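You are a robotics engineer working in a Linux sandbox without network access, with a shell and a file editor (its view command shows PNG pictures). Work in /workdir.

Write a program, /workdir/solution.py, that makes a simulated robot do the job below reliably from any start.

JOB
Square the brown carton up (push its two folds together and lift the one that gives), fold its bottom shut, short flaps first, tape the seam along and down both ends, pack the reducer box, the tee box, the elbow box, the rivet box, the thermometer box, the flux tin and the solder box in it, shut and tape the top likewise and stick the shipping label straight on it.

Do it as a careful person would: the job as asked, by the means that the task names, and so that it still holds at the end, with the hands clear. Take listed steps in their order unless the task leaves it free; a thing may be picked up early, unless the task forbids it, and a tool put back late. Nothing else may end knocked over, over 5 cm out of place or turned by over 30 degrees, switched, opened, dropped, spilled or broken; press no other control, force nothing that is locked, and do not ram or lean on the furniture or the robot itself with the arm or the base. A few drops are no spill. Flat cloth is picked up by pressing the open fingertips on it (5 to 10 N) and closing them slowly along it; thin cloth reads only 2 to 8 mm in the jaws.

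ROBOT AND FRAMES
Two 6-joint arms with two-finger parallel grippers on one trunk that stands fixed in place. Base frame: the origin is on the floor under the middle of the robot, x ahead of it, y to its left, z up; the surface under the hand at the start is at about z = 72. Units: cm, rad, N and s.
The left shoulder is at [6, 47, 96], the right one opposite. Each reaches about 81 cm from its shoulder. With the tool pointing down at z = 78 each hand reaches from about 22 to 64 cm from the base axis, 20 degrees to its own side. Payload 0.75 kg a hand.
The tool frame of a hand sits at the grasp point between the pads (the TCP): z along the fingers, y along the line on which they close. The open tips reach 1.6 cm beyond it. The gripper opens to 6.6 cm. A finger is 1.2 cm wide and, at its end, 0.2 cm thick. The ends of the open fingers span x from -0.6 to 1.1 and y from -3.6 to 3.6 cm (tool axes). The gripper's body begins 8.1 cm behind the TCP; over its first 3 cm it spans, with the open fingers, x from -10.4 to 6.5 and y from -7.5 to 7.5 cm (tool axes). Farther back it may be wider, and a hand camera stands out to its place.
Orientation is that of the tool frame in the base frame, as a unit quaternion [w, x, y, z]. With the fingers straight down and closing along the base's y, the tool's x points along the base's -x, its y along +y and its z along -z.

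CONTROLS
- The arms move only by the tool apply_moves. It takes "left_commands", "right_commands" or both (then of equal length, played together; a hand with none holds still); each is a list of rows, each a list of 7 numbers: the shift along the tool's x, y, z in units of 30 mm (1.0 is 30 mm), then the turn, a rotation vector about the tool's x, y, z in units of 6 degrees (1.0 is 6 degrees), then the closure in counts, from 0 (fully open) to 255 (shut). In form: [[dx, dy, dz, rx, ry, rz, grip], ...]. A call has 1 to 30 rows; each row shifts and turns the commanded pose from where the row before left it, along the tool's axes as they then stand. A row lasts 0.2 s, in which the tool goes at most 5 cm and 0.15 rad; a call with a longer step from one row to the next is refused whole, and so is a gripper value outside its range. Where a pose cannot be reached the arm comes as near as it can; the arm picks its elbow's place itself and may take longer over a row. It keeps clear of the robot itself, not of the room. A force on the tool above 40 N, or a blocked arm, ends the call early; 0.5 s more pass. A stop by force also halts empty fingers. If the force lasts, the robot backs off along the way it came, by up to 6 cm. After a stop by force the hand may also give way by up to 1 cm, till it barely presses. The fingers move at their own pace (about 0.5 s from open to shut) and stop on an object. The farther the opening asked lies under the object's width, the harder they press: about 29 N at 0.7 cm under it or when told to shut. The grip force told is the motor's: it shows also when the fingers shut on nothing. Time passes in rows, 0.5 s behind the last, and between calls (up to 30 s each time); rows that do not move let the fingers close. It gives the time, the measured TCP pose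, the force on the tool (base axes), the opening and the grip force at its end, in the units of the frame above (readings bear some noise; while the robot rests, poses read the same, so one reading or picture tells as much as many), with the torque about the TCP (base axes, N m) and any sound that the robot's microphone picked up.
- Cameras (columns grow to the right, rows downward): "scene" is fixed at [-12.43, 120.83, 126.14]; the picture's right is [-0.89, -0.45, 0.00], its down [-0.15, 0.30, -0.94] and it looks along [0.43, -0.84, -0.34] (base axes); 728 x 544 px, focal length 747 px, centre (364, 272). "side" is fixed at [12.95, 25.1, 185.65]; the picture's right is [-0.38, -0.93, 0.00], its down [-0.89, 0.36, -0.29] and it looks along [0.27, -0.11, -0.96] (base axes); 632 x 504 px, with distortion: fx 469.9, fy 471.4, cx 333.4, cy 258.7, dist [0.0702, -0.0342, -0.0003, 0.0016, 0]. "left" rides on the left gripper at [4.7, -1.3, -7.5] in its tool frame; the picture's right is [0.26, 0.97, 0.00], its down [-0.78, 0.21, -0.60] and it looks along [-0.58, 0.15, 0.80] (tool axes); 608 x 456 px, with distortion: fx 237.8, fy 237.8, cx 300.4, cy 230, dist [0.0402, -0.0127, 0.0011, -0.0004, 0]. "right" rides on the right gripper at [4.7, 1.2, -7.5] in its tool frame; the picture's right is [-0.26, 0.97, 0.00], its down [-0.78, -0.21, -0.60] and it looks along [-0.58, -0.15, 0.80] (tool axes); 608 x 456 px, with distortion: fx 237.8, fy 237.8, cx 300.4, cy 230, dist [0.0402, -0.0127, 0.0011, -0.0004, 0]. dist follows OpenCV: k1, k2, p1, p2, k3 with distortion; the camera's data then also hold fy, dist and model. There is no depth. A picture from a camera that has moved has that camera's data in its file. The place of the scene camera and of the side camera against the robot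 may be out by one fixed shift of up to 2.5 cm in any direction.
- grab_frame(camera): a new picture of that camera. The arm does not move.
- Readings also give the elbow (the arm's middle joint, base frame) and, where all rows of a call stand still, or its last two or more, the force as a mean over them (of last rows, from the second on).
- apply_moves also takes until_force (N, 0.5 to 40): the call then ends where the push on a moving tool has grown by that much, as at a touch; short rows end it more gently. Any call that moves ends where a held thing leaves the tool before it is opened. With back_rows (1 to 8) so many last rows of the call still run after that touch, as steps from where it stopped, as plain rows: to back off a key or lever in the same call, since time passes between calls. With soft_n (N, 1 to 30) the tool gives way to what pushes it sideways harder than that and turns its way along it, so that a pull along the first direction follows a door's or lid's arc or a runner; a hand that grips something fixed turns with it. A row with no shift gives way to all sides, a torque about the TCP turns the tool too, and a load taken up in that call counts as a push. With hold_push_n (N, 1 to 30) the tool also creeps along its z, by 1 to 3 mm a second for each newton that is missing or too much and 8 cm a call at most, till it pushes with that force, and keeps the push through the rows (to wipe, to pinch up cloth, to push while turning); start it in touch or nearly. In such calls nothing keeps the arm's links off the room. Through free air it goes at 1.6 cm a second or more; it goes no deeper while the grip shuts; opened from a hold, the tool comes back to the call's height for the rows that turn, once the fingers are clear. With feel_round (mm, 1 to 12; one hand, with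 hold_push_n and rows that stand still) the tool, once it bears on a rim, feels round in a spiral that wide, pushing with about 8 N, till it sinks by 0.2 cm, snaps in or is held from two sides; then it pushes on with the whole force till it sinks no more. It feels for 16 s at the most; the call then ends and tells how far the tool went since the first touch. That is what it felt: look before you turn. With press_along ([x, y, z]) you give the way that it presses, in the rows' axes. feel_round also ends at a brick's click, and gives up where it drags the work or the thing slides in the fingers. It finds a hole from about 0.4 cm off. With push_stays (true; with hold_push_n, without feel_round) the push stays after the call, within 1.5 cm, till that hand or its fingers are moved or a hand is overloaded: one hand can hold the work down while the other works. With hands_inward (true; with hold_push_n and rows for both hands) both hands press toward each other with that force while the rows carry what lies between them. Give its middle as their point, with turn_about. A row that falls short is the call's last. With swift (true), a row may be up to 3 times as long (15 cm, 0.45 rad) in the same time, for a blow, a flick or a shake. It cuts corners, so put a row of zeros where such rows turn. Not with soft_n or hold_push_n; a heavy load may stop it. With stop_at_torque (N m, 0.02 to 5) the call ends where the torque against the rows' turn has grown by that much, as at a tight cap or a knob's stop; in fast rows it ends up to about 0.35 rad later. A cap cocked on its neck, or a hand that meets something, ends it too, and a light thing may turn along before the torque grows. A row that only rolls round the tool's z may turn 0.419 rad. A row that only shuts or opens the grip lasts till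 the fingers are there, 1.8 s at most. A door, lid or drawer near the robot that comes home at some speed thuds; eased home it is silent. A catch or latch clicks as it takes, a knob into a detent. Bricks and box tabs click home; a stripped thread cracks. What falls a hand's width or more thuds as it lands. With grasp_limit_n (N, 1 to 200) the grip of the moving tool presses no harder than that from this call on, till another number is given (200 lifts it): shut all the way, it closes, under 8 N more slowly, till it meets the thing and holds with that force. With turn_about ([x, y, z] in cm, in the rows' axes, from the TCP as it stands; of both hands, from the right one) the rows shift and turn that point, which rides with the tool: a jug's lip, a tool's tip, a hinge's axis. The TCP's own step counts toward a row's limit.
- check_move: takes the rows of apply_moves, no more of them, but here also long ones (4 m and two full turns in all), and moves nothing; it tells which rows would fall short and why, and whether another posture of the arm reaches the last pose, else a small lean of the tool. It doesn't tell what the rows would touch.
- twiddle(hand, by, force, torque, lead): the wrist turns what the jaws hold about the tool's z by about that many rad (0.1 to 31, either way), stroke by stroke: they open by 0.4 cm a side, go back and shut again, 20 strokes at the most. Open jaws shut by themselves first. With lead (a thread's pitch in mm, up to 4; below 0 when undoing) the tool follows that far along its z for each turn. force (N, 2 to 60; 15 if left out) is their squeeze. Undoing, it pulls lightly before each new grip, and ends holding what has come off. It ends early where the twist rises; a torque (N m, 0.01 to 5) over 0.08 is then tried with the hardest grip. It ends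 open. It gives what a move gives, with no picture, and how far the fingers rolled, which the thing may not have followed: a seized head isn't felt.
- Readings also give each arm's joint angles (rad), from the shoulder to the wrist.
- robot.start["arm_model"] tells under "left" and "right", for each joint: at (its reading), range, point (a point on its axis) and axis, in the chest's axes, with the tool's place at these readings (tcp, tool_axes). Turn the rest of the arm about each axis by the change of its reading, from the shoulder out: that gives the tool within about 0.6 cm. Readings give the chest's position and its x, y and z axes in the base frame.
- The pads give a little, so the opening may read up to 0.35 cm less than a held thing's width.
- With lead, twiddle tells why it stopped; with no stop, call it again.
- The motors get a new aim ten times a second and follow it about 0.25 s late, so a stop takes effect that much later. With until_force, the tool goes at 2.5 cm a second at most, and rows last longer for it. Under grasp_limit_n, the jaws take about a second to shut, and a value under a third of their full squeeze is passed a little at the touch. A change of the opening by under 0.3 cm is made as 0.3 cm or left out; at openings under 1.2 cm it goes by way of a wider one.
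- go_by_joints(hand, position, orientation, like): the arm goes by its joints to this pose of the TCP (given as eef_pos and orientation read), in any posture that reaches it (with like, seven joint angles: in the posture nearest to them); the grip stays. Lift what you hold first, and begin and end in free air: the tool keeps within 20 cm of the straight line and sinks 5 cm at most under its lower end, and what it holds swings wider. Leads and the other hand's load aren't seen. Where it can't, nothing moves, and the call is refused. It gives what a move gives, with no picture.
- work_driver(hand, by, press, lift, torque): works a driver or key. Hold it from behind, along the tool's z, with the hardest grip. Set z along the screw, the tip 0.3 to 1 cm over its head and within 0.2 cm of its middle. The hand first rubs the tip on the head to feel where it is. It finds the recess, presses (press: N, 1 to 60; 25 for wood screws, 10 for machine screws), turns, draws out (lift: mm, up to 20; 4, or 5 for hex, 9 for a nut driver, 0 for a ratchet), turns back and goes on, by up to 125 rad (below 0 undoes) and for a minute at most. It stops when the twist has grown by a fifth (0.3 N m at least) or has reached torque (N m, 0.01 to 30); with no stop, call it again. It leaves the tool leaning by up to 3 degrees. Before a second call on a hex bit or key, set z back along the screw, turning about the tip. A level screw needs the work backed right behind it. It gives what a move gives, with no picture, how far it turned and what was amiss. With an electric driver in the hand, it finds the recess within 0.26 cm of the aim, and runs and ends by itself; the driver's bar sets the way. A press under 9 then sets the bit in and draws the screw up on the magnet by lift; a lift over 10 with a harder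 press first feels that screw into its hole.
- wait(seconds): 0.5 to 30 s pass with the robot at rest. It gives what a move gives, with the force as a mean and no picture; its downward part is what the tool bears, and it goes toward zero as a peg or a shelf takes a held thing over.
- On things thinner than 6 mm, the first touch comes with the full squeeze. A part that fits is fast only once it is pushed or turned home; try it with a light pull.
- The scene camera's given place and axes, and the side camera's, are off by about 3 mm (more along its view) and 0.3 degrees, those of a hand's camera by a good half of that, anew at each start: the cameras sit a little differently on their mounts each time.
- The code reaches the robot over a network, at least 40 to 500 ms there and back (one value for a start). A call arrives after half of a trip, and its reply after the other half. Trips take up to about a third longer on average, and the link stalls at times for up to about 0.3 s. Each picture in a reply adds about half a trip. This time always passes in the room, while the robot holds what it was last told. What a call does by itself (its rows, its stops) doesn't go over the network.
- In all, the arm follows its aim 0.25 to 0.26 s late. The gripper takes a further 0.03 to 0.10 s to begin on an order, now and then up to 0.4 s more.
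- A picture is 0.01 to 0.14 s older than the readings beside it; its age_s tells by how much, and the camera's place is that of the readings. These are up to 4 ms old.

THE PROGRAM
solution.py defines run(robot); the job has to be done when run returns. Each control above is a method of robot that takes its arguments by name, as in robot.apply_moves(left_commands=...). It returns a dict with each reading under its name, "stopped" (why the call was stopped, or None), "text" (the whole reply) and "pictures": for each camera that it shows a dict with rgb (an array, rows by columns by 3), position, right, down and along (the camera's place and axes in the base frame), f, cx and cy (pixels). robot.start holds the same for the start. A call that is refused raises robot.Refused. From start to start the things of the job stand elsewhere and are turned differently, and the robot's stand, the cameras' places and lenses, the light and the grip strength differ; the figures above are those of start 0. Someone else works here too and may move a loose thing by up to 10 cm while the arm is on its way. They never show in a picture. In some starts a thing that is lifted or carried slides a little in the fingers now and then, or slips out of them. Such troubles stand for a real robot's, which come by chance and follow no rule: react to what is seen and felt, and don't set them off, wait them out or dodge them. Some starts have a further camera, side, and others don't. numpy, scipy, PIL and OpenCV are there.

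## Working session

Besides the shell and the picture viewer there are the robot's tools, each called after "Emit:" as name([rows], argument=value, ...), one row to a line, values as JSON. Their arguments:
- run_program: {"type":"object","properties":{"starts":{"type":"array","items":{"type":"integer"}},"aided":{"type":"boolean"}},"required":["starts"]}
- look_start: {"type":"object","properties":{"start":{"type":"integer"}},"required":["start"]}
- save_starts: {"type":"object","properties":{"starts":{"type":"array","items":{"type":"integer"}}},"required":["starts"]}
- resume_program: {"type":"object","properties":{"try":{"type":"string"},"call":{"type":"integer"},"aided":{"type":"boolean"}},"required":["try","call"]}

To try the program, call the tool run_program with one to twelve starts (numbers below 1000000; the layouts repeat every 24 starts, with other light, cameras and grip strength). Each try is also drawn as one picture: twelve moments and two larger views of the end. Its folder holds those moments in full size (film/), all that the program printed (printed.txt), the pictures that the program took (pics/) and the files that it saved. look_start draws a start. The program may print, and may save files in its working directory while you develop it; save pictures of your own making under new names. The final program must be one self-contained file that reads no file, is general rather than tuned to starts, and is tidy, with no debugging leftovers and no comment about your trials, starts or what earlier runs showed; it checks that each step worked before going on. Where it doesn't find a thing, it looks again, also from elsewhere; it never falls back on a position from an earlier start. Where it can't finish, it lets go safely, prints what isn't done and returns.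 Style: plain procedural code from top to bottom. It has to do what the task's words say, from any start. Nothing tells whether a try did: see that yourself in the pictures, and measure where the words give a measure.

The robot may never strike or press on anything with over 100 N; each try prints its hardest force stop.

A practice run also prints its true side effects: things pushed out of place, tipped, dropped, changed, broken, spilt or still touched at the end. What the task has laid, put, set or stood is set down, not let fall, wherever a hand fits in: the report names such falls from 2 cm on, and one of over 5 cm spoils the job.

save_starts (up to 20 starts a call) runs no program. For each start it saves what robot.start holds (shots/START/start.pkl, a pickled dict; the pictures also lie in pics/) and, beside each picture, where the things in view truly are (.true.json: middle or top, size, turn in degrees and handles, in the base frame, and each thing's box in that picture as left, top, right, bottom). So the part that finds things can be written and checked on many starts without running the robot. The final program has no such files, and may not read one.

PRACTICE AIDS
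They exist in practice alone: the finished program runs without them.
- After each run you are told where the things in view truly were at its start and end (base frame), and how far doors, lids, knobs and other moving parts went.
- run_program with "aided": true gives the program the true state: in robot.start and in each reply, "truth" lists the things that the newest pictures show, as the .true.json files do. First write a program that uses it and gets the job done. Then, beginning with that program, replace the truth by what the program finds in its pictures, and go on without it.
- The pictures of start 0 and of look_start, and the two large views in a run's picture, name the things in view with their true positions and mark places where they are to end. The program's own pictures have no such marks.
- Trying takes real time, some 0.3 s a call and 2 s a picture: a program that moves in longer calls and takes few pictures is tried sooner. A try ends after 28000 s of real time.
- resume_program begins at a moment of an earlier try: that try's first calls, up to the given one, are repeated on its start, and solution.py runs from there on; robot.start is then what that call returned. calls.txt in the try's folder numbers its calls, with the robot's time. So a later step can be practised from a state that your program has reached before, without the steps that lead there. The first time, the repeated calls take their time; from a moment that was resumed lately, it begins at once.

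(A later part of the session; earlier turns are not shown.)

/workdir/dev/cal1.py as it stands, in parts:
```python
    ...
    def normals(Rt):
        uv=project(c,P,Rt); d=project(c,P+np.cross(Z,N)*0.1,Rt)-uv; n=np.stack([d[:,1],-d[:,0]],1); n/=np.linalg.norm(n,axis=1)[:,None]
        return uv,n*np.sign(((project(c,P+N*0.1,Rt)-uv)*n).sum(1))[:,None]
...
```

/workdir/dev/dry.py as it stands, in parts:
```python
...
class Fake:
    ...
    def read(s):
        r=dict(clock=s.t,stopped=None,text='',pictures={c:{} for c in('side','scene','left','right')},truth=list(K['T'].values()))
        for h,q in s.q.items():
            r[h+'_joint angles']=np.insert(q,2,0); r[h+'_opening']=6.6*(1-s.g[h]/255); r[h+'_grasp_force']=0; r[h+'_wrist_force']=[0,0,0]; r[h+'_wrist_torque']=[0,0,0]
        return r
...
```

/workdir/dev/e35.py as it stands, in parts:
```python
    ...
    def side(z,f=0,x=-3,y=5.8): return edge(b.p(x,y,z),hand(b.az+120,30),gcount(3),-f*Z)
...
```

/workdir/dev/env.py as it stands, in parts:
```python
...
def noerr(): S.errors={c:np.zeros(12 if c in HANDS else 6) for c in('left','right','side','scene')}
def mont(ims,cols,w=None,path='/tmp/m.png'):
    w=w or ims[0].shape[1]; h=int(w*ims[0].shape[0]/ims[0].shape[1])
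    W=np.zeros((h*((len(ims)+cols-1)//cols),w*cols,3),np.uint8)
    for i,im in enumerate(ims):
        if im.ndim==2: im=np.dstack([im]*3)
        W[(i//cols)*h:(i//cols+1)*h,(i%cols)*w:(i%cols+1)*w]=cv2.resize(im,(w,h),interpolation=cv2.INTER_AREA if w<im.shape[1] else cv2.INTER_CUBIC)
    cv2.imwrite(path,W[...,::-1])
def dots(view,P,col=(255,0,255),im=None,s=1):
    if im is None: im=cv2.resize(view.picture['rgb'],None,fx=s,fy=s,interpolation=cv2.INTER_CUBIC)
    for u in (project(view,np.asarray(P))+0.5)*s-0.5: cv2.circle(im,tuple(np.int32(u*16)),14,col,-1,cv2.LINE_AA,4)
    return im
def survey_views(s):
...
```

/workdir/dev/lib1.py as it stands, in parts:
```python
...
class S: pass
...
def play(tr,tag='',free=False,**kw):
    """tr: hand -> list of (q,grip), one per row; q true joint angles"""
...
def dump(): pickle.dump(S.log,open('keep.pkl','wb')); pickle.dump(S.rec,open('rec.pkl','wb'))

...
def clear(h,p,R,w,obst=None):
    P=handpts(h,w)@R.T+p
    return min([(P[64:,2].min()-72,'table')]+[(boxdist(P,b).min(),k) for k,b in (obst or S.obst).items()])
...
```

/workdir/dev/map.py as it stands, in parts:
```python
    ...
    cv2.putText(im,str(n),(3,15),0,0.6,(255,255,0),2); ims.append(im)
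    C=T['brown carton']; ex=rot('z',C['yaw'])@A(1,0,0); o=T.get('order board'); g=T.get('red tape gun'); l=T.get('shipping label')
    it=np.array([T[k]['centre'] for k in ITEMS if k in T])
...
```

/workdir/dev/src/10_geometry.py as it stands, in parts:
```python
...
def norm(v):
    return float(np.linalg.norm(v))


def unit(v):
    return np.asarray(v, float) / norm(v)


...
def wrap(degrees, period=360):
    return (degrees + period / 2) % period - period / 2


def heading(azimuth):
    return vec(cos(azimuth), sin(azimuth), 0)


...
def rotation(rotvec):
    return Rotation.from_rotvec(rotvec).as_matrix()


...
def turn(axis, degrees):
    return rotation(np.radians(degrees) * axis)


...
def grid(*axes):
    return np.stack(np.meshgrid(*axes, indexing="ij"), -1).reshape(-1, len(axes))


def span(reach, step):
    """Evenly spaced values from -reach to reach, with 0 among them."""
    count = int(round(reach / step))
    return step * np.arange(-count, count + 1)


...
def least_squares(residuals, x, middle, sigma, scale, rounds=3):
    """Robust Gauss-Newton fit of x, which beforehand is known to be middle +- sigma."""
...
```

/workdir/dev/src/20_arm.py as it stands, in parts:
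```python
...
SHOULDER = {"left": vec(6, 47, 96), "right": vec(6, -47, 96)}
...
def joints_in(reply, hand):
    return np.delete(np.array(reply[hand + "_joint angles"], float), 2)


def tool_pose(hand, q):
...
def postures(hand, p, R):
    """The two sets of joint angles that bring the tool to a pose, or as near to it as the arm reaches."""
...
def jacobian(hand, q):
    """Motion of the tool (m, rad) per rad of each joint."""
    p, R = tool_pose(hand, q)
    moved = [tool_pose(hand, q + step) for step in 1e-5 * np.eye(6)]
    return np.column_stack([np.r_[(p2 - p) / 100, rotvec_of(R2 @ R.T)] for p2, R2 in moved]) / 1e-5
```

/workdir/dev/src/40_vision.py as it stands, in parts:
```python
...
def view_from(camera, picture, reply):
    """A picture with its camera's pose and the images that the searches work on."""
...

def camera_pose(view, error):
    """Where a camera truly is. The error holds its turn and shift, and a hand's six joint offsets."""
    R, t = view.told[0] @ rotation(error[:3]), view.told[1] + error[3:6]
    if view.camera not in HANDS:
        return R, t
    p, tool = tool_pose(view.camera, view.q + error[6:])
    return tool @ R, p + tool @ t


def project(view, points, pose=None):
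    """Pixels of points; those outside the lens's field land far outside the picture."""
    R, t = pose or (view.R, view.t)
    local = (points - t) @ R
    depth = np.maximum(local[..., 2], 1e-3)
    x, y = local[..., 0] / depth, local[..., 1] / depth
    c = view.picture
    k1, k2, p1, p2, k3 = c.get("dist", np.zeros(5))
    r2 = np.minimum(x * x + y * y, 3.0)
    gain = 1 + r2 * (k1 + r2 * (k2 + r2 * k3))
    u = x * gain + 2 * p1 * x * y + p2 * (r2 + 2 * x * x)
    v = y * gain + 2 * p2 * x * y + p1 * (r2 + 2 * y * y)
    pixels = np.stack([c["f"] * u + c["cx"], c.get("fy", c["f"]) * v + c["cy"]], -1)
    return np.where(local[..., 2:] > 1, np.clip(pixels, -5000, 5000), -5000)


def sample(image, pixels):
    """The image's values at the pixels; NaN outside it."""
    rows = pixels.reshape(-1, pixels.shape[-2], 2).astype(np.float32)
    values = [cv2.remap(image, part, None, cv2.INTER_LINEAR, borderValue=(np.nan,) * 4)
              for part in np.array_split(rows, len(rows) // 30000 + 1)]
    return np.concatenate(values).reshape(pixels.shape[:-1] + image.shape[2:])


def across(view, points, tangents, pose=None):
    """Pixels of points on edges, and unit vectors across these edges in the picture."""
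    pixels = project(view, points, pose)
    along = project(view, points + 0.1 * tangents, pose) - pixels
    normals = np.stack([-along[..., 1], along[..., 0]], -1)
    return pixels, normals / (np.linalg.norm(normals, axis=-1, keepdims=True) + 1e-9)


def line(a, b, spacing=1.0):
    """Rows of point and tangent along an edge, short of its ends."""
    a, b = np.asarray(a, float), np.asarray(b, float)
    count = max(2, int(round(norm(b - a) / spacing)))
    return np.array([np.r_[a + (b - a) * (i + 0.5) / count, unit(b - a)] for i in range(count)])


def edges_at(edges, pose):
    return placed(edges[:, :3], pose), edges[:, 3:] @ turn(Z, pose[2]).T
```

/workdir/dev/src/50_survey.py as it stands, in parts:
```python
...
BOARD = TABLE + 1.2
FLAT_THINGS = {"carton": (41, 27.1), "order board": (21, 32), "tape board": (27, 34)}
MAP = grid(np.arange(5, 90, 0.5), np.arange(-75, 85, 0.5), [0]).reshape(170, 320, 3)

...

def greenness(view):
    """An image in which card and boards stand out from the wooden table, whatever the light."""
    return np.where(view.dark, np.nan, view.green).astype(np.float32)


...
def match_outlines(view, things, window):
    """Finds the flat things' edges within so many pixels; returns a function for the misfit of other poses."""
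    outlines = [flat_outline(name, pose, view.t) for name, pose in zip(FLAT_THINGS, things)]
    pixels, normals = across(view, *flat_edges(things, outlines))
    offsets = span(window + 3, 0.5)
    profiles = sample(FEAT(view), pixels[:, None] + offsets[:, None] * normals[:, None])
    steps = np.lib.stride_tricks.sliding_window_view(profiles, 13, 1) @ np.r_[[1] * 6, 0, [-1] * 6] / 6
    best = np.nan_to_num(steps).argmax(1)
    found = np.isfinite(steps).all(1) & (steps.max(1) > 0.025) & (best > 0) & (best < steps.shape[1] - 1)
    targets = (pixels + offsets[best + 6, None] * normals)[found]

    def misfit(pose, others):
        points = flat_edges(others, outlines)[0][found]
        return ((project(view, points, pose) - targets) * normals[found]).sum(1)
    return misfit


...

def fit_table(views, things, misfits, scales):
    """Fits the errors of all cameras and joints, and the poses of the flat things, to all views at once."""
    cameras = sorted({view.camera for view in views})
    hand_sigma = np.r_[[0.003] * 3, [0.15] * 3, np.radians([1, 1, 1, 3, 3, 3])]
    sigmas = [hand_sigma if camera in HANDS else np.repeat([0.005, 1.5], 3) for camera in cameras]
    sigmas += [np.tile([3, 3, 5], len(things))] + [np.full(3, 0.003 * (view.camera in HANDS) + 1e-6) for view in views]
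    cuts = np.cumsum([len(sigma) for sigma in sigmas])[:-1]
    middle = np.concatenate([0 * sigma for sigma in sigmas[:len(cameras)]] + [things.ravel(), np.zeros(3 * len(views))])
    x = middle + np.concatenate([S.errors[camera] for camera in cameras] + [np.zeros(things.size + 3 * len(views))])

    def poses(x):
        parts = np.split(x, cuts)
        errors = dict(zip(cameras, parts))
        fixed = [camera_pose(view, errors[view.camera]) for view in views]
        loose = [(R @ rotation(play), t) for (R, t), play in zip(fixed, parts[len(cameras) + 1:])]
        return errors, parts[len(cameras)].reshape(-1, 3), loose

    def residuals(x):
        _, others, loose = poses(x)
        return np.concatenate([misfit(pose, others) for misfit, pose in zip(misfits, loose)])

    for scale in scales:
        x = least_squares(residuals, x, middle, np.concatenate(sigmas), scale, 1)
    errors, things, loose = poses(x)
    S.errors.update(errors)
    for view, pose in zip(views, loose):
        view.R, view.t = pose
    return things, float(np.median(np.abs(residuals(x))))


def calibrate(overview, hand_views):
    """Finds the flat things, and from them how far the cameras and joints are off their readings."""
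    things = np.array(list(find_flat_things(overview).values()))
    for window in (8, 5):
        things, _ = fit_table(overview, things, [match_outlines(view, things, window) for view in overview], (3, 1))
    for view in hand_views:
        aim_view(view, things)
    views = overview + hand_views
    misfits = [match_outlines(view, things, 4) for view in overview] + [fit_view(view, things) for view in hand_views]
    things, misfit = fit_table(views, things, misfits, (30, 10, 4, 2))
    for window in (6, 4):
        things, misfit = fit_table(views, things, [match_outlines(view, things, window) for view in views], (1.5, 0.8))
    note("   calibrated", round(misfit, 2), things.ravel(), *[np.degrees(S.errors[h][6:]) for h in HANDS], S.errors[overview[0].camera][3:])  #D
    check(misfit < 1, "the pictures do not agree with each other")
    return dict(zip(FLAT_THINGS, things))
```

```bash
cd /workdir; cat > /tmp/t3.py <<'E'
exec(open('dev/env.py').read())
def note(*a): pass
FEAT=greenness
def rays(view,px):
    c=view.picture; K=np.array([[c['f'],0,c['cx']],[0,c.get('fy',c['f']),c['cy']],[0,0,1.]])
    n=cv2.undistortPoints(px.reshape(-1,1,2),K,np.array(c.get('dist',np.zeros(5)))).reshape(-1,2); d=np.column_stack([n,np.ones(len(n))]); return d/np.linalg.norm(d,axis=1)[:,None]
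def feats(v):
    g=cv2.cvtColor(v.picture['rgb'],cv2.COLOR_RGB2GRAY)
    kp,de=cv2.SIFT_create(1500,contrastThreshold=0.015,enable_precise_upscale=True).detectAndCompute(g,(~v.dark).astype(np.uint8))
    v.rays=rays(v,np.array([k.pt for k in kp])); v.de=de/np.linalg.norm(de,axis=1)[:,None]
def epi(a,b,pa,pb):
    a=a@pa[0].T; b=b@pb[0].T; t=pb[1]-pa[1]; na=np.cross(t,a); nb=np.cross(t,b)
    return 238*(na*b).sum(-1)/np.sqrt((na**2).sum(-1)+(nb**2).sum(-1))
def pairs(V):
    M=[]
    for i in range(len(V)):
        for j in range(i):
            a,b=V[i],V[j]; sim=a.de@b.de.T; k=sim.argmax(1); m=np.nonzero((sim.argmax(0)[k]==np.arange(len(k)))&(sim.max(1)>0.88))[0]
            ra,rb=a.rays[m],b.rays[k[m]]; ok=np.abs(epi(ra,rb,(a.R,a.t),(b.R,b.t)))<3.5
            if ok.sum()>5 and norm(a.t-b.t)>3: M.append((i,j,ra[ok],rb[ok]))
    return M
def fit(V,things,M,fix,play=0.003,sift=1):
    cams=['left','right','side']; hs=np.r_[[0.003]*3,[0.15]*3,np.radians([1,1,1,3,3,3])]
    sg=[hs,hs,np.repeat([0.005,1.5],3),np.tile([3,3,5] if not fix else [.03,.03,.3],3),np.full(2,0.2)]+[np.full(6,play) for v in V]; cuts=np.cumsum([len(s) for s in sg])[:-1]
    mid=np.r_[np.zeros(30),things.ravel(),np.zeros(2+6*len(V))]; x=mid.copy(); x[:30]=np.concatenate([S.errors[c] for c in cams])
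    def poses(x):
        P=np.split(x,cuts); e=dict(zip(cams,P))
        return e,P[3].reshape(3,3),[camera_pose(v,e[v.camera]+np.r_[np.zeros(6),p] if v.camera in HANDS else e[v.camera]) for v,p in zip(V,P[5:])],P
    for w in(6,4,4):
        e,th,po,P=poses(x)
        for v,p in zip(V,po): v.R,v.t=p
        mf=[match_outlines(v,th,w) for v in V]
        def res(x):
            e,th,po,P=poses(x)
            return np.concatenate([m(p,th)+P[4][int(v.camera in HANDS)]*5 for m,p,v in zip(mf,po,V)]+[2*sift*epi(a,b,po[i],po[j]) for i,j,a,b in M])
        x=least_squares(res,x,mid,np.concatenate(sg),1,2)
    e,th,po,P=poses(x); return e,th,P
out={}
for s in map(int,sys.argv[1:]):
    noerr(); V,T=survey_views(s); V=V[:-1]; del V[2]
    th=calibrate([V[-1]],V[:-1]); things=np.array(list(th.values()))
    c=T['brown carton']; tr=np.array([np.r_[vec(*c['centre'])[:2]+8.5*heading(c['yaw'])[:2],c['yaw']]]+[np.r_[T[k]['centre'][:2],T[k]['yaw']] for k in('order board','tape board')])
    tr[:,2]=things[:,2]+wrap(tr[:,2]-things[:,2],180)
    for v in V: feats(v)
    M=pairs(V); print(s,len(M),sum(len(m[2]) for m in M),'side',sum(len(m[2]) for m in M if m[0]==12),'cross',sum(len(m[2]) for m in M if V[m[0]].camera!=V[m[1]].camera))
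    for fix in(0,1):
        e,t2,P=fit(V,tr if fix else things,M,fix); print('  ',(t2-tr).ravel() if not fix else '',np.degrees(e['left'][6:]),np.degrees(e['right'][6:]),e['side'][3:],P[4]*5)
    out[s]=(e,[(v.camera,v.q,p) for v,p in zip(V[:-1],P[5:])])
pickle.dump(out,open(f'/tmp/fit{sys.argv[1]}.pkl','wb'))
E
export OMP_NUM_THREADS=1 OPENBLAS_NUM_THREADS=1; time (python3 /tmp/t3.py 8 11 22 1 > /tmp/o1 & python3 /tmp/t3.py 3 5 14 17 > /tmp/o2; wait); cat /tmp/o1 /tmp/o2
python3 -c "
import pickle,numpy as np
np.set_printoptions(precision=2,suppress=True,linewidth=170)
o={**pickle.load(open('/tmp/fit8.pkl','rb')),**pickle.load(open('/tmp/fit3.pkl','rb'))}
P=np.degrees([[p for c,q,p in v[1]] for v in o.values()]).reshape(8,6,2,6).transpose(0,2,1,3).reshape(16,6,6); print(P.mean(0)); print(P.std(0))
print(np.degrees([v[0][h][6:] for v in o.values() for h in ('left','right')]).mean(0))"
```

```text
8 68 2053 side 613 cross 1050
   [ 0.78  0.42  0.01  0.63  0.33  0.89  0.87  0.33 -0.32] [-1.81  0.46 -0.58  3.7  -1.03  1.92] [-0.77  0.57 -0.41  3.55 -2.05 -0.58] [ 1.54 -0.22 -0.26] [-0.77 -0.89]
    [-1.3   0.26 -0.07  3.91 -1.08  2.22] [-0.82  0.05  0.41  3.64 -1.9  -0.56] [ 1.62 -0.48 -0.01] [-0.84 -0.89]
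11 56 1182 side 255 cross 554
   [ 0.36  0.92  0.64 -0.02  0.81  0.86  0.72  0.35  1.05] [-1.47  0.87 -1.17  1.21  2.61  2.2 ] [ 1.06  0.38 -0.09 -0.59 -2.33 -0.26] [ 0.25 -0.45  1.24] [-0.29 -0.85]
    [-0.76  1.16 -1.54  1.36  2.56  2.33] [ 0.86 -0.09  0.7  -0.56 -2.39  0.17] [ 0.25 -0.96  0.64] [-0.53 -0.91]
22 57 1383 side 350 cross 542
   [ 0.88 -0.51 -0.44  1.09 -0.42 -0.06  0.62 -0.5  -0.09] [ 0.4   0.29 -0.43  0.34 -2.56 -0.75] [ 0.44  0.15  0.03 -2.03 -1.76 -0.41] [-0.46 -0.03  0.63] [-0.67 -0.82]
    [ 0.28 -0.56  0.91  0.41 -2.47 -0.55] [ 1.05  0.31 -0.14 -1.74 -1.36 -0.02] [-0.6   0.2   0.64] [-0.74 -0.7 ]
1 69 1638 side 430 cross 843
   [-0.21  0.27  0.76 -0.76  0.31  0.99  0.31  0.44  0.72] [-1.71  0.49 -0.65  2.72  3.58 -1.13] [-0.69 -0.11 -0.29  4.34 -0.57  2.84] [-0.61 -0.39 -0.25] [-0.72 -0.83]
    [-1.5   1.11 -1.63  2.72  3.81 -1.48] [-1.   -0.48  0.1   4.27 -0.55  3.17] [-0.69 -0.55 -0.04] [-0.58 -0.69]
3 46 1063 side 375 cross 415
   [ 0.19  0.42 -0.11  0.01  0.55  0.32  0.39  0.26  0.07] [ 0.72  0.91 -0.94 -2.98  1.82  2.52] [ 0.38  0.03  0.15  0.67 -1.6  -0.63] [-0.46 -0.73  0.71] [-0.38 -0.91]
    [ 1.23  0.7  -0.87 -2.83  1.69  2.61] [ 0.28 -0.01  0.31  0.68 -1.41 -0.49] [-0.4  -1.08  0.42] [-0.59 -0.98]
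5 62 1481 side 408 cross 693
   [ 0.41 -0.18 -0.22  0.88 -0.57 -1.38 -0.18 -0.54 -1.13] [ 2.39 -0.05 -0.2  -4.16 -1.97  3.58] [-0.77  1.04 -1.09  0.33  1.66 -0.64] [-0.77 -0.72  0.49] [-0.66 -0.96]
    [ 2.31 -0.78  1.   -4.23 -2.03  4.15] [-0.31  1.13 -1.35  0.44  1.85 -0.88] [-0.7  -0.79  0.56] [-0.61 -0.79]
14 60 1278 side 270 cross 565
   [ 0.84  0.11 -0.26  1.05 -0.03  0.17  0.84 -0.47 -0.25] [-0.52  0.69 -0.61  1.8  -2.58 -0.67] [-0.02  0.36 -0.41 -0.58 -1.75 -4.45] [ 0.51 -1.13  1.31] [-0.19 -0.84]
    [-0.17  0.16  0.51  1.87 -2.72 -0.3 ] [ 0.59 -0.01  0.27 -0.38 -1.8  -4.02] [ 0.04 -1.19  0.68] [-0.39 -1.17]
17 53 1561 side 524 cross 662
   [-0.25  0.17  0.37 -0.48  0.28 -0.35 -0.43  0.17 -0.6 ] [ 1.14  0.34  0.02 -3.39  1.12  2.34] [-0.69 -0.18  0.22  2.19  1.07 -1.05] [-0.46  1.77  1.  ] [-0.58 -0.78]
    [ 1.35  0.31 -0.11 -3.45  0.84  2.31] [-1.   -0.   -0.09  2.09  1.11 -1.49] [-0.26  1.6   0.82] [-0.54 -0.83]
[[ 0.    0.08  0.02  0.01 -0.04  0.01]
 [ 0.02 -0.01 -0.03 -0.01 -0.02  0.01]
 [-0.04 -0.02  0.02  0.    0.   -0.01]
 [ 0.06 -0.    0.01  0.12  0.04  0.04]
 [-0.03 -0.01 -0.   -0.12 -0.01 -0.04]
 [-0.01 -0.04 -0.02 -0.    0.03 -0.01]]
[[0.04 0.09 0.03 0.14 0.1  0.08]
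 [0.08 0.12 0.12 0.05 0.06 0.06]
 [0.04 0.06 0.05 0.07 0.06 0.04]
 [0.08 0.05 0.04 0.14 0.07 0.07]
 [0.1  0.11 0.07 0.2  0.05 0.08]
 [0.06 0.09 0.04 0.13 0.07 0.06]]
[ 0.07  0.2  -0.1   0.51 -0.37  0.45]
real	0m50.460s
user	1m35.769s
sys	0m1.907s
```

```bash
cd /workdir; cat > /tmp/t4.py <<'E'
exec(open('dev/env.py').read())
o={**pickle.load(open('/tmp/fit8.pkl','rb')),**pickle.load(open('/tmp/fit3.pkl','rb'))}
O=np.array([v[0][h][6:] for v in o.values() for h in HANDS]); print(np.degrees(np.sqrt((O**2).mean(0))))
u,s,vt=np.linalg.svd(np.degrees(O)); print(s/4); print(vt)
D=np.diag([-1.,1,-1])
for r in(25,30,35,40,45,50):
  row=[]
  for z in(74,82,90,100):
    q=postures('right',vec(6+r,-47,z),D)[0]; e=O@jacobian('right',q)[:3].T*100; row.append(np.sqrt((e**2).mean(0)))
  print(r,*row)
for s,v in o.items():
    r0=pickle.load(open(f'shots/{s}/start.pkl','rb'))
    print(s,*[(jacobian(h,joints_in(r0,h))[:3]@v[0][h][6:]*100) for h in HANDS],*[np.degrees(norm(jacobian(h,joints_in(r0,h))[3:]@v[0][h][6:])).round(1) for h in HANDS])
E
python3 /tmp/t4.py
```

```text
[1.07 0.6  0.81 2.57 2.01 2.12]
[2.85 2.21 2.01 0.54 0.17 0.1 ]
[[ 0.36 -0.06  0.09 -0.86 -0.13  0.31]
 [-0.1   0.18 -0.32 -0.1   0.86  0.32]
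 [-0.03 -0.06  0.07  0.36 -0.25  0.89]
 [ 0.27  0.74 -0.54  0.05 -0.31 -0.01]
 [-0.87  0.3   0.06 -0.33 -0.2   0.06]
 [-0.17 -0.58 -0.77 -0.08 -0.19 -0.  ]]
25 [0.31 0.24 0.15] [0.32 0.23 0.11] [0.35 0.38 0.16] [0.4  0.49 0.21]
30 [0.31 0.27 0.17] [0.32 0.24 0.13] [0.35 0.34 0.15] [0.4  0.43 0.18]
35 [0.33 0.3  0.19] [0.33 0.27 0.16] [0.36 0.32 0.16] [0.4  0.39 0.17]
40 [0.34 0.34 0.21] [0.35 0.31 0.18] [0.37 0.33 0.17] [0.41 0.37 0.18]
45 [0.36 0.37 0.24] [0.37 0.35 0.21] [0.39 0.35 0.2 ] [0.43 0.37 0.2 ]
50 [0.4  0.41 0.26] [0.4  0.39 0.24] [0.42 0.39 0.23] [0.46 0.39 0.22]
8 [ 0.32 -0.65 -0.12] [-0.12  0.73 -0.26] 5.7 3.9
11 [-0.09  0.05  0.08] [-0.16  0.82 -0.29] 4.3 2.0
22 [ 0.37 -0.33 -0.15] [ 0.02  0.65 -0.22] 2.3 2.2
1 [-0.5   0.03  0.18] [-0.44  0.4   0.39] 4.3 6.2
3 [-0.11  0.41  0.13] [-0.31  0.57 -0.16] 3.4 1.5
5 [ 0.2   0.17 -0.09] [ 0.03 -0.25 -0.36] 4.7 1.8
14 [ 0.43 -0.85 -0.37] [-0.11  0.67 -0.14] 2.8 4.8
17 [-0.21  0.57 -0.08] [ 0.09 -0.43  0.05] 3.7 2.4
```

```bash
cd /workdir; python3 - <<'E'
s=open('dev/src/50_survey.py').read()
s=s.replace('FEAT(view)','greenness(view)')
a=s.index('def fit_table'); b=s.index('def calibrate')
s=s[:a]+'''def fit_table(views, things, misfits, scales):
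    """Fits the errors of cameras and joints, and the poses of the flat things, to all views at once.

    Each picture gets a little play in the joints, and each camera an allowance for the blur of its edges.
    """
    cameras = sorted({view.camera for view in views})
    sigmas = [HAND_ERROR if camera in HANDS else CAMERA_ERROR for camera in cameras]
    sigmas += [np.tile([3, 3, 5], 3), np.full(len(cameras), 1.0), np.full(6 * len(views), 0.003)]
    cuts = np.cumsum([len(sigma) for sigma in sigmas])[:-1]
    middle = np.r_[np.zeros(cuts[-3]), things.ravel(), np.zeros(len(cameras) + 6 * len(views))]
    x = np.concatenate([S.errors[camera] for camera in cameras] + [middle[cuts[-3]:]])

    def unpack(x):
        *errors, others, blur, play = np.split(x, cuts)
        errors = dict(zip(cameras, errors))
        poses = [camera_pose(view, errors[view.camera], slack) for view, slack in zip(views, play.reshape(-1, 6))]
        return errors, others.reshape(3, 3), dict(zip(cameras, blur)), poses

    def residuals(x):
        _, others, blur, poses = unpack(x)
        return np.concatenate([misfit(pose, others) + blur[view.camera]
                               for view, misfit, pose in zip(views, misfits, poses)])

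    for scale in scales:
        x = least_squares(residuals, x, middle, np.concatenate(sigmas), scale, 1)
    errors, things, _, poses = unpack(x)
    S.errors.update(errors)
    for view, pose in zip(views, poses):
        view.R, view.t = pose
    return things, float(np.median(np.abs(residuals(x))))


'''+s[b:]
s=s.replace('''MAP = grid''','''CAMERA_ERROR = np.repeat([0.005, 1.2], 3)  # turn and shift of a camera on its mount
HAND_ERROR = np.r_[np.repeat([0.003, 0.15], 3), 0.0025, 0.0025, 0.0015, [0.04] * 3]  # ... and of the tool
MAP = grid''')
s=s.replace("*[np.degrees(S.errors[h][6:]) for h in HANDS]","*[np.degrees(joint_offsets(h, S.errors[h])) for h in HANDS]")
s=s.replace('''    targets = (pixels + offsets[best + 6, None] * normals)[found]
''','''    peak = np.maximum(steps - 0.7 * steps.max(1, keepdims=True), 0) * (np.abs(np.arange(steps.shape[1]) - best[:, None]) < 5)
    targets = pixels[found] + (peak[found] @ offsets[6:-6] / peak[found].sum(1))[:, None] * normals[found]
''')
open('dev/src/50_survey.py','w').write(s)
s=open('dev/src/40_vision.py').read()
a=s.index('def camera_pose'); b=s.index('def project')
s=s[:a]+'''def camera_pose(view, error, play=0):
    """Where a camera truly is, given its turn and shift on its mount and, for a hand, the tool's error."""
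    R, t = view.told[0] @ rotation(error[:3]), view.told[1] + error[3:6]
    if view.camera not in HANDS:
        return R, t
    p, tool = tool_pose(view.camera, view.q + joint_offsets(view.camera, error) + play)
    return tool @ R, p + tool @ t


'''+s[b:]
open('dev/src/40_vision.py','w').write(s)
s=open('dev/src/20_arm.py').read()
s+='''
DOWNWARD = np.diag([-1.0, 1, -1])
TO_JOINTS = {hand: np.linalg.inv(jacobian(hand, postures(hand, SHOULDER[hand] + vec(32, 0, -16), DOWNWARD)[0]))
             for hand in HANDS}


def joint_offsets(hand, error):
    """How far the joints are off their readings, from the tool's shift and turn in a middling pose."""
    return TO_JOINTS[hand] @ error[6:]

'''
open('dev/src/20_arm.py','w').write(s)
E
cat > /tmp/t.py <<'E'
exec(open('dev/env.py').read())
def note(*a): pass
E=[]
for s in map(int,sys.argv[1:]):
    noerr(); V,T=survey_views(s); t0=time.time()
    th=calibrate([V[-2]],[v for v in V if v.camera in HANDS])
    c=T['brown carton']; tr=[np.r_[vec(*c['centre'])[:2]+8.5*heading(c['yaw'])[:2],c['yaw']]]+[np.r_[T[k]['centre'][:2],T[k]['yaw']] for k in('order board','tape board')]
    e=np.array(list(th.values()))-tr; e[:,2]=wrap(e[:,2],180); E.append(e.ravel())
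    print(s,e.ravel(),*[np.degrees(joint_offsets(h,S.errors[h])) for h in HANDS],S.errors['side'][3:],round(time.time()-t0))
    pickle.dump((S.errors,th),open(f'/tmp/cal{s}.pkl','wb'))
print(np.mean(E,0),np.std(E,0))
E
python3 /tmp/t.py 8 11 22 1 3 5 14 17
```

```text
8 [ 0.62  0.21 -0.08  0.53  0.24  0.71  0.69  0.25 -0.39] [-1.6  -0.16  0.16  3.73 -1.37  1.85] [-0.79 -0.15  0.62  3.53 -2.41 -0.61] [ 1.15  0.05 -0.23] 4
11 [0.29 0.61 0.3  0.19 0.53 0.46 0.43 0.02 0.83] [-1.03  0.99 -1.65  1.04  2.76  2.22] [ 0.95  0.02  0.39 -0.72 -2.24 -0.05] [ 0.12 -0.88  1.49] 3
22 [ 0.48 -0.39 -0.43  0.69 -0.35  0.08  0.34 -0.15  0.06] [ 0.66 -0.22  0.58  0.17 -2.88 -0.35] [ 0.97 -0.1   0.49 -2.03 -1.93 -0.02] [-0.86  0.14  0.34] 3
1 [-0.09  0.13  0.6  -0.39  0.27  0.72  0.31  0.06  0.52] [-1.4   1.37 -2.32  2.53  4.41 -0.85] [-0.93  0.   -0.31  4.19 -0.41  2.83] [-0.52 -0.52  0.23] 3
3 [ 0.08  0.14 -0.16  0.15  0.36  0.17  0.3   0.02  0.04] [ 1.09  1.32 -1.85 -3.03  2.35  2.82] [ 0.24 -0.22  0.42  0.65 -1.52 -0.77] [-0.36 -0.77  0.83] 3
5 [ 0.22 -0.13 -0.04  0.59 -0.45 -1.17 -0.23 -0.19 -0.89] [ 2.42 -0.66  0.78 -4.18 -2.33  3.83] [-0.06  1.04 -1.2   0.18  1.66 -0.15] [-0.73 -0.44  0.17] 3
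14 [ 0.54  0.12 -0.11  0.7  -0.04  0.18  0.57 -0.13 -0.16] [-0.36 -0.24  0.86  1.67 -3.15 -0.65] [ 0.29  0.16  0.34 -0.45 -2.17 -4.26] [ 0.1  -0.86  0.87] 3
17 [-0.38 -0.17  0.37 -0.47  0.06 -0.33 -0.43 -0.04 -0.5 ] [ 1.64  0.8  -1.06 -3.67  1.75  2.96] [-0.71  0.31 -0.6   2.05  1.7  -1.03] [-0.44  1.52  0.94] 3
[ 0.22  0.07  0.06  0.25  0.08  0.1   0.25 -0.02 -0.06] [0.32 0.28 0.31 0.44 0.32 0.58 0.36 0.13 0.52]
```

```bash
cd /workdir; cat > /tmp/t5.py <<'E'
exec(open('dev/env.py').read())
import json
noerr(); S.errors=pickle.load(open('/tmp/cal8.pkl','rb'))[0]
def load(f):
    c=json.load(open(f[:-3]+'json')); c['rgb']=cv2.imread(f)[...,::-1].copy(); return c
F=[]
for r in('025','037','038','049','052','054','063'):
    L=[f for f in sorted(glob.glob(f'runs/{r}_start8/pics/*_side.png')) if '/000' not in f]; print(r,[f[-12:-9] for f in L]); F+=[L[i] for i in np.unique(np.linspace(0,len(L)-1,4 if r in('054','038') else 2).astype(int))]
ims=[]
for f in F[:15]:
    v=view_from('side',load(f),None); u=project(v,vec(40,0,82)).astype(int); im=v.picture['rgb'][u[1]-100:u[1]+100,u[0]-120:u[0]+120].copy(); cv2.putText(im,f[5:8]+' '+f[-12:-9],(2,12),0,0.4,(255,0,255)); ims.append(im)
mont(ims,5,380)
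E
python3 /tmp/t5.py
```

```text
025 ['091', '109']
037 ['114', '115', '124', '127', '129', '131', '136', '138', '140']
038 ['132', '133', '140', '142', '145', '148', '152', '154', '161', '164', '168', '175', '177']
049 ['268', '281', '291']
052 ['283', '294', '301', '304', '375']
054 ['378', '382', '386', '392', '395', '400', '402', '408', '411', '415', '421', '423', '440', '447', '450', '468']
063 ['511', '514', '523', '533']
```

View /tmp/m.png

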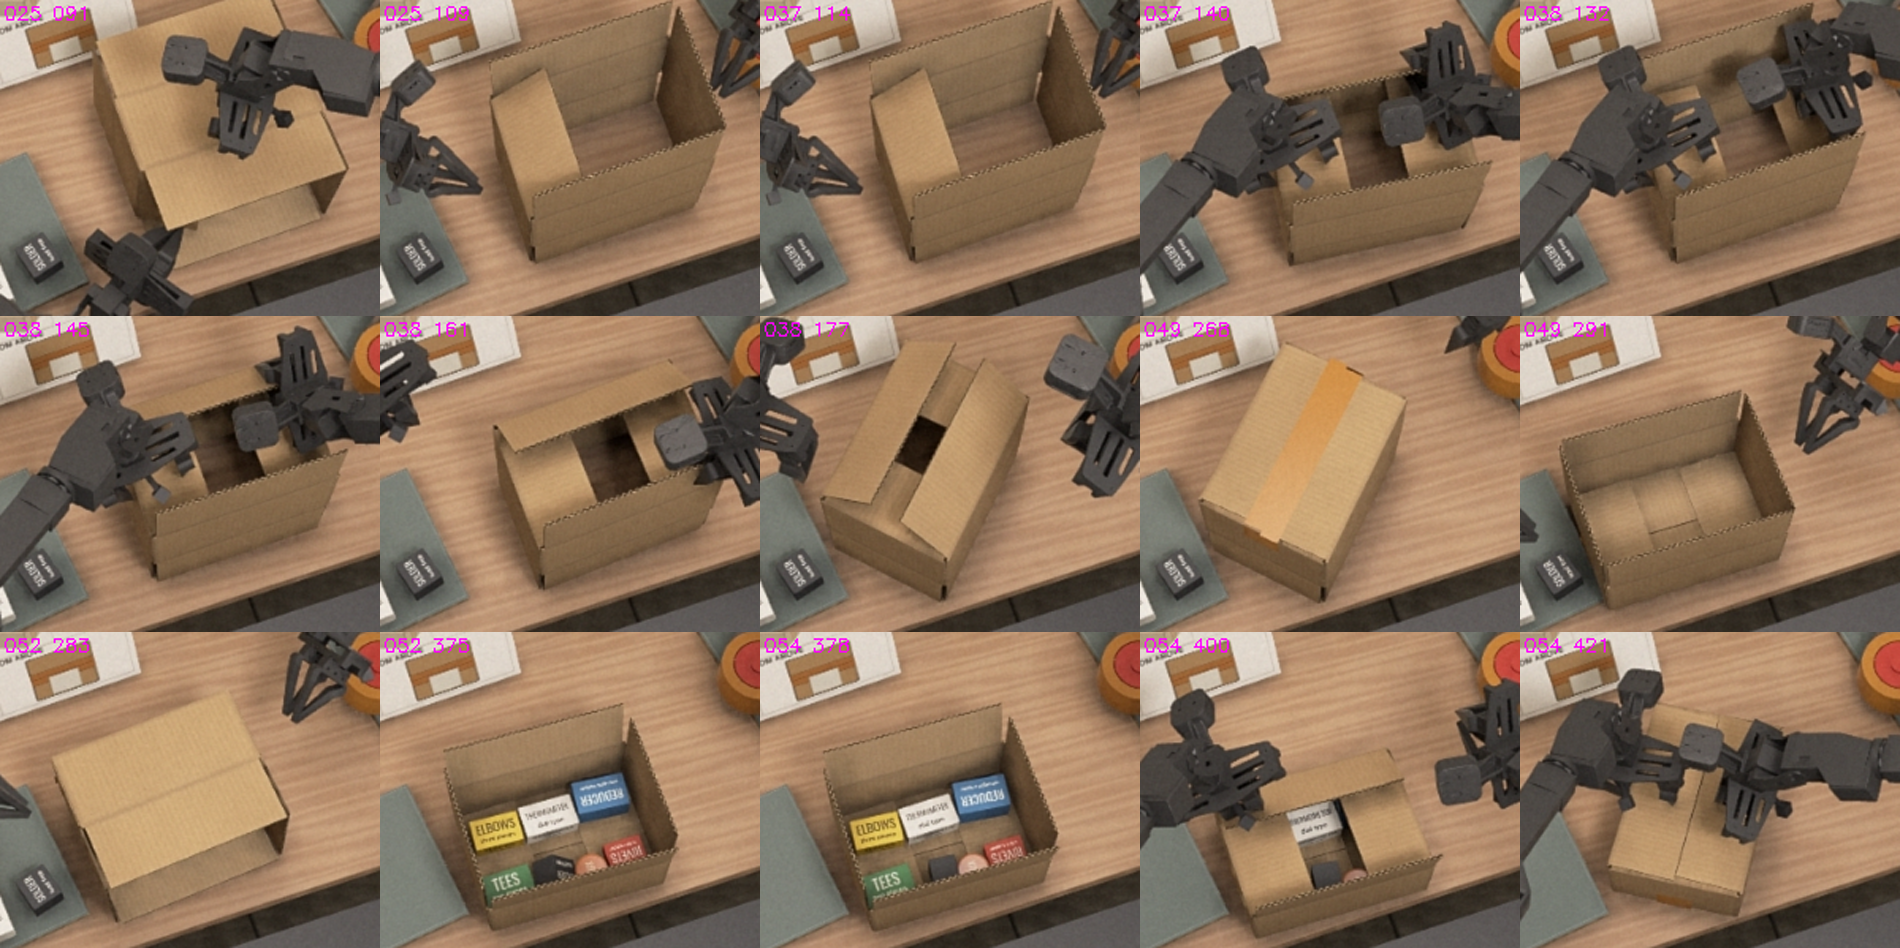

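```bash
cd /workdir; cat >> dev/src/40_vision.py <<'E'

def edge_image(view, blur):
    """Per pixel, the doubled direction across its edge, as long as that edge is clear."""
    doubled, strength = 0, 0
    for image in (view.light, 0.6 * view.warmth, 3 * view.green):
        dx, dy = (cv2.Sobel(image, -1, *order, scale=1 / 8) for order in ((1, 0), (0, 1)))
        doubled, strength = doubled + np.dstack([dx * dx - dy * dy, 2 * dx * dy]), strength + dx * dx + dy * dy
    strongest = cv2.dilate(strength, np.ones((5, 5), np.uint8))
    return cv2.GaussianBlur(doubled / (strongest[..., None] + 0.025 ** 2), (0, 0), blur) * np.hypot(1, blur)


def block_faces(low, high):
    """The top and the sides of a block, each as a corner and two sides."""
    low, high = vec(*low), vec(*high)
    dx, dy, dz = np.diag(high - low)
    return [(high, -dx, -dy), (high, -dx, -dz), (high, -dy, -dz), (low, dx, dz), (low, dy, dz)]


def rims(faces, spacing=1.0):
    sides = [(a, a + step) for o, u, v in faces for a, step in ((o, u), (o, v), (o + u, v), (o + v, u))]
    return np.unique(np.vstack([line(a, b, spacing) for a, b in sides]).round(2), axis=0)


def ring(middle, radius, spacing=0.7):
    corners = [vec(*middle) + radius * heading(a) for a in np.linspace(0, 360, int(np.pi * radius / spacing) + 1)]
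    return np.vstack([line(a, b, spacing) for a, b in zip(corners, corners[1:])])


def in_sight(edges, faces, eye):
    """The edge points that no face hides from the eye."""
    rays = edges[:, :3] - eye
    hidden = np.zeros(len(edges), bool)
    for o, u, v in faces:
        to_face = np.linalg.inv(np.column_stack([u, v, unit(np.cross(u, v))]))
        start, step = to_face @ (eye - o), rays @ to_face.T
        share = -start[2] / (step[:, 2] + 1e-9)
        inside = (np.abs(start[:2] + share[:, None] * step[:, :2] - 0.5) < 0.5).all(1)
        hidden |= inside & (share > 0) & ((1 - share) * np.linalg.norm(rays, axis=1) > 0.7)
    return edges[~hidden]


def search(views, parts_for, pose, reach, swing, step):
    """Tries poses round the given one for the best fit of a thing's edges to the pictures.

    parts_for(eye) lists the thing's parts as seen from there, each as a list of the shapes it may take.
    Returns the pose, the number of each part's shape, and the share of the edges that was seen.
    """
    shifts = grid(span(reach, step), span(reach, step), [0])
    sights = []
    for view in views:
        parts = parts_for((view.t - vec(pose[0], pose[1], 0)) @ turn(Z, pose[2]))
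        shapes = [shape for part in parts for shape in part]
        owner = np.repeat(np.eye(len(shapes), dtype=np.float32), [len(shape) for shape in shapes], 0)
        blur = 0.5 + 0.4 * step * view.picture["f"] / norm(view.t - vec(pose[0], pose[1], TABLE))
        sights.append((view, np.vstack(shapes), owner, edge_image(view, blur)))
    cuts = np.cumsum([len(part) for part in parts])[:-1]
    best = (-np.inf,)
    for yaw in pose[2] + span(swing, 4 * step):
        score, count = 0, 0
        for view, edges, owner, image in sights:
            points, tangents = edges_at(edges, (pose[0], pose[1], yaw))
            nx, ny = across(view, points, tangents)[1].T
            seen = sample(image, project(view, points + shifts[:, None]))
            seen = np.maximum(seen[..., 0] * (nx * nx - ny * ny) + seen[..., 1] * 2 * nx * ny, 0)
            score, count = score + np.nan_to_num(seen - 0.2) @ owner, count + owner.sum(0)
        scores = np.split(score, cuts, 1)
        total = sum(part.max(1) for part in scores)
        i = total.argmax()
        if total[i] > best[0]:
            chosen = [int(part[i].argmax()) for part in scores]
            share = 0.2 + total[i] / max(1, sum(part[k] for part, k in zip(np.split(count, cuts), chosen)))
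            best = (total[i], vec(pose[0] + shifts[i, 0], pose[1] + shifts[i, 1], yaw), chosen, float(share))
    return best[1:]


def locate(views, edges_for, pose, reach=1.5, swing=6):
    """The pose of a rigid thing near the given one, and the share of its edges that was seen."""
    pose = search(views, lambda eye: [[edges_for(eye)]], pose, reach, swing, 0.3)[0]
    pose, _, share = search(views, lambda eye: [[edges_for(eye)]], pose, 0.4, min(swing, 2), 0.1)
    return pose, share

E
cat > dev/src/55_things.py <<'E'

# ---------------------------------------------------------------- finding the things

# The carton is 24 x 17 inside. Its pose is that of its middle, with the azimuth of its seam toward the left end.
HALF_LENGTH, HALF_WIDTH, HALF_HEIGHT, FLAP, CARD = 12.0, 8.5, 5.05, 8.5, 0.35
Stance = namedtuple("Stance", "tilt skirt height")  # turn about the seam, length below the walls, the middle's z
LYING = Stance(-90, FLAP, TABLE + HALF_WIDTH + CARD)
BOTTOM_UP = Stance(0, FLAP, TABLE + FLAP + HALF_HEIGHT)
HALF_TURNED = Stance(-90, CARD, TABLE + HALF_WIDTH + CARD)
UPRIGHT = Stance(0, CARD, TABLE + CARD + HALF_HEIGHT)
FLAP_SIDES = ((X, HALF_LENGTH, HALF_WIDTH, CARD), (-X, HALF_LENGTH, HALF_WIDTH, CARD),
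              (-Y, HALF_WIDTH, HALF_LENGTH, 0), (Y, HALF_WIDTH, HALF_LENGTH, 0))  # left, right, back, front


def carton_faces(stance, angles):
    """The four walls, then the four upper flaps folded in by these angles."""
    walls, flaps = [], []
    for (out, far, half, lower), angle in zip(FLAP_SIDES, angles):
        along = np.cross(Z, out)
        walls.append((out * (far + CARD) - along * (half + 0.2) + (HALF_HEIGHT - lower) * Z,
                      2 * (half + 0.2) * along, (lower - 2 * HALF_HEIGHT - stance.skirt) * Z))
        hinge = out * far + (HALF_HEIGHT - lower) * Z + 0.25 * (out * cos(angle) + Z * sin(angle))
        flaps.append((hinge - along * (half - 0.1), 2 * (half - 0.1) * along, FLAP * (Z * cos(angle) - out * sin(angle))))
    tilt = turn(X, stance.tilt)
    return [(tilt @ o + stance.height * Z, tilt @ u, tilt @ v) for o, u, v in walls + flaps]


def fit_carton(views, stance, pose, flaps, reach=3.0):
    """The carton's pose, its flaps' angles and the share of its edges seen.

    Each flap is given by its angle, or by the least and the greatest that it may have.
    """
    choices = [np.arange(f[0], f[1] + 1, 4.0) if np.ndim(f) else [f] for f in flaps]
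    angles = [np.mean(f) for f in flaps]

    def parts_for(eye):
        faces = carton_faces(stance, angles)
        parts = [[in_sight(rims(faces[:4]), faces, eye)]]
        for i, choice in enumerate(choices):
            others = faces[:4 + i] + faces[5 + i:]
            parts.append([in_sight(flap_rim(carton_faces(stance, [a] * 4)[4 + i]), others, eye) for a in choice])
        return parts

    for reach, swing, step in ((reach, 3 * reach, 0.5), (0.6, 2, 0.2), (0.2, 0.8, 0.1)):
        pose, chosen, share = search(views, parts_for, pose, reach, swing, step)
        angles = [choice[k] for choice, k in zip(choices, chosen[1:])]
        if step < 0.5:
            choices = [a + span(4, 2) if len(choice) > 1 else choice for a, choice in zip(angles, choices)]
    return pose, angles, share


def flap_rim(face):
    o, u, v = face
    return np.vstack([line(o, o + v), line(o + v, o + u + v, 0.8), line(o + u, o + u + v)])

E
cat >> dev/env.py <<'E'
import json
def loadpic(f):
    c=json.load(open(f[:-3]+'json')); c['rgb']=cv2.imread(f)[...,::-1].copy(); return c
def cropat(v,im,P,w=120,h=100,s=1):
    u=(project(v,np.asarray(P,float))*s).astype(int); im=cv2.copyMakeBorder(im,h*s,h*s,w*s,w*s,0); u=np.clip(u,0,np.array(im.shape[1::-1])-[2*w*s,2*h*s]); return im[u[1]:u[1]+2*h*s,u[0]:u[0]+2*w*s].copy()
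def carton_dots(v,stance,pose,angles,s=2):
    F=carton_faces(stance,angles); eye=(v.t-vec(*pose[:2],0))@turn(Z,pose[2]); return dots(v,edges_at(in_sight(rims(F),F,eye),pose)[0],s=s)
E
cat > /tmp/t5.py <<'E'
exec(open('dev/env.py').read())
noerr(); S.errors=pickle.load(open('/tmp/cal8.pkl','rb'))[0]
C=[('025','091',LYING,(39,-4,90),[(30,80),0,0,0]),('025','109',BOTTOM_UP,(40,-4,90),[(30,80),(-10,80),0,0]),('037','140',BOTTOM_UP,(40,-4,90),[90,(40,90),(-10,60),0]),('038','145',BOTTOM_UP,(40,-4,90),[90,90,(10,70),0]),
('038','161',BOTTOM_UP,(41,-3,93),[80,80,(10,70),0]),('038','177',BOTTOM_UP,(42,1,141),[85,85,(10,80),(10,80)]),('049','268',BOTTOM_UP,(42,1,132),[90]*4),('049','291',UPRIGHT,(38,5,93),[(-20,20)]*4),('052','283',HALF_TURNED,(42,3,90),[0]*4),('052','375',UPRIGHT,(38,1,90),[(-20,20)]*4),('054','400',UPRIGHT,(38,1,90),[85,85,(20,80),(-20,20)]),('054','421',UPRIGHT,(40,1,150),[90]*4)]
ims=[]
for r,n,st,g,fl in C:
    v=view_from('side',loadpic(f'runs/{r}_start8/pics/{n}_side.png'),None); t0=time.time()
    p,a,sh=fit_carton([v],st,vec(*g),fl); print(r,n,p,np.array(a),round(sh,2),round(time.time()-t0,1))
    ims.append(cropat(v,carton_dots(v,st,p,a),vec(*p[:2],82),110,90,2))
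mont(ims,4,440)
# colours
import collections
D=collections.defaultdict(list)
for f in sorted(glob.glob('shots/*/pics/*side.png')):
    noerr(); v=view_from('side',loadpic(f),None); T={t['name']:t for t in json.load(open(f[:-3]+'true.json'))} if 0 else None
    break
print(open(f[:-3]+'true.json').read()[:400])
E
python3 /tmp/t5.py
```

```text
025 091 [38.1 -4.6 90.8] [64.  0.  0.  0.] 0.25 0.2
025 109 [40.5 -3.6 88.4] [58.  0.  0.  0.] 0.39 0.3
037 140 [38.1 -4.2 84.8] [90. 48. 34.  0.] 0.29 0.3
038 145 [39.5 -3.5 92. ] [90. 90. 26.  0.] 0.31 0.2
038 161 [38.6 -3.7 93.8] [80. 80. 54.  0.] 0.36 0.2
038 177 [ 41.3   3.2 136.2] [85. 85. 54. 46.] 0.39 0.3
049 268 [ 41.2   3.4 136.4] [90 90 90 90] 0.29 0.1
049 291 [37.9  5.6 89. ] [-6.  0.  0. 20.] 0.36 0.4
052 283 [42.7  3.8 95.2] [0 0 0 0] 0.39 0.1
052 375 [36.   3.2 89.2] [ -2.   0. -10.  -8.] 0.39 0.4
054 400 [35.   3.  88.4] [85. 85. 78. -8.] 0.39 0.3
054 421 [ 40.    2.2 148. ] [90 90 90 90] 0.32 0.1
{"time_s": 0.0, "things": [{"name": "brown carton", "centre": [42.2, 2.8, 72.2], "size": [24.0, 10.1, 0.4], "yaw": -92.0, "tilt": 0, "foot_top_z": [72.0, 72.3]}, {"name": "reducer box", "centre": [33.6, 48.3, 75.2], "size": [7.2, 4.6, 4.0], "yaw": 2.0, "tilt": 0, "foot_top_z": [73.2, 77.2], "box": [193, 333, 227, 371]}, {"name": "brown carton inside", "top": [37.8, 3.0, 80.8], "size": [22.8, 15.8]
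```

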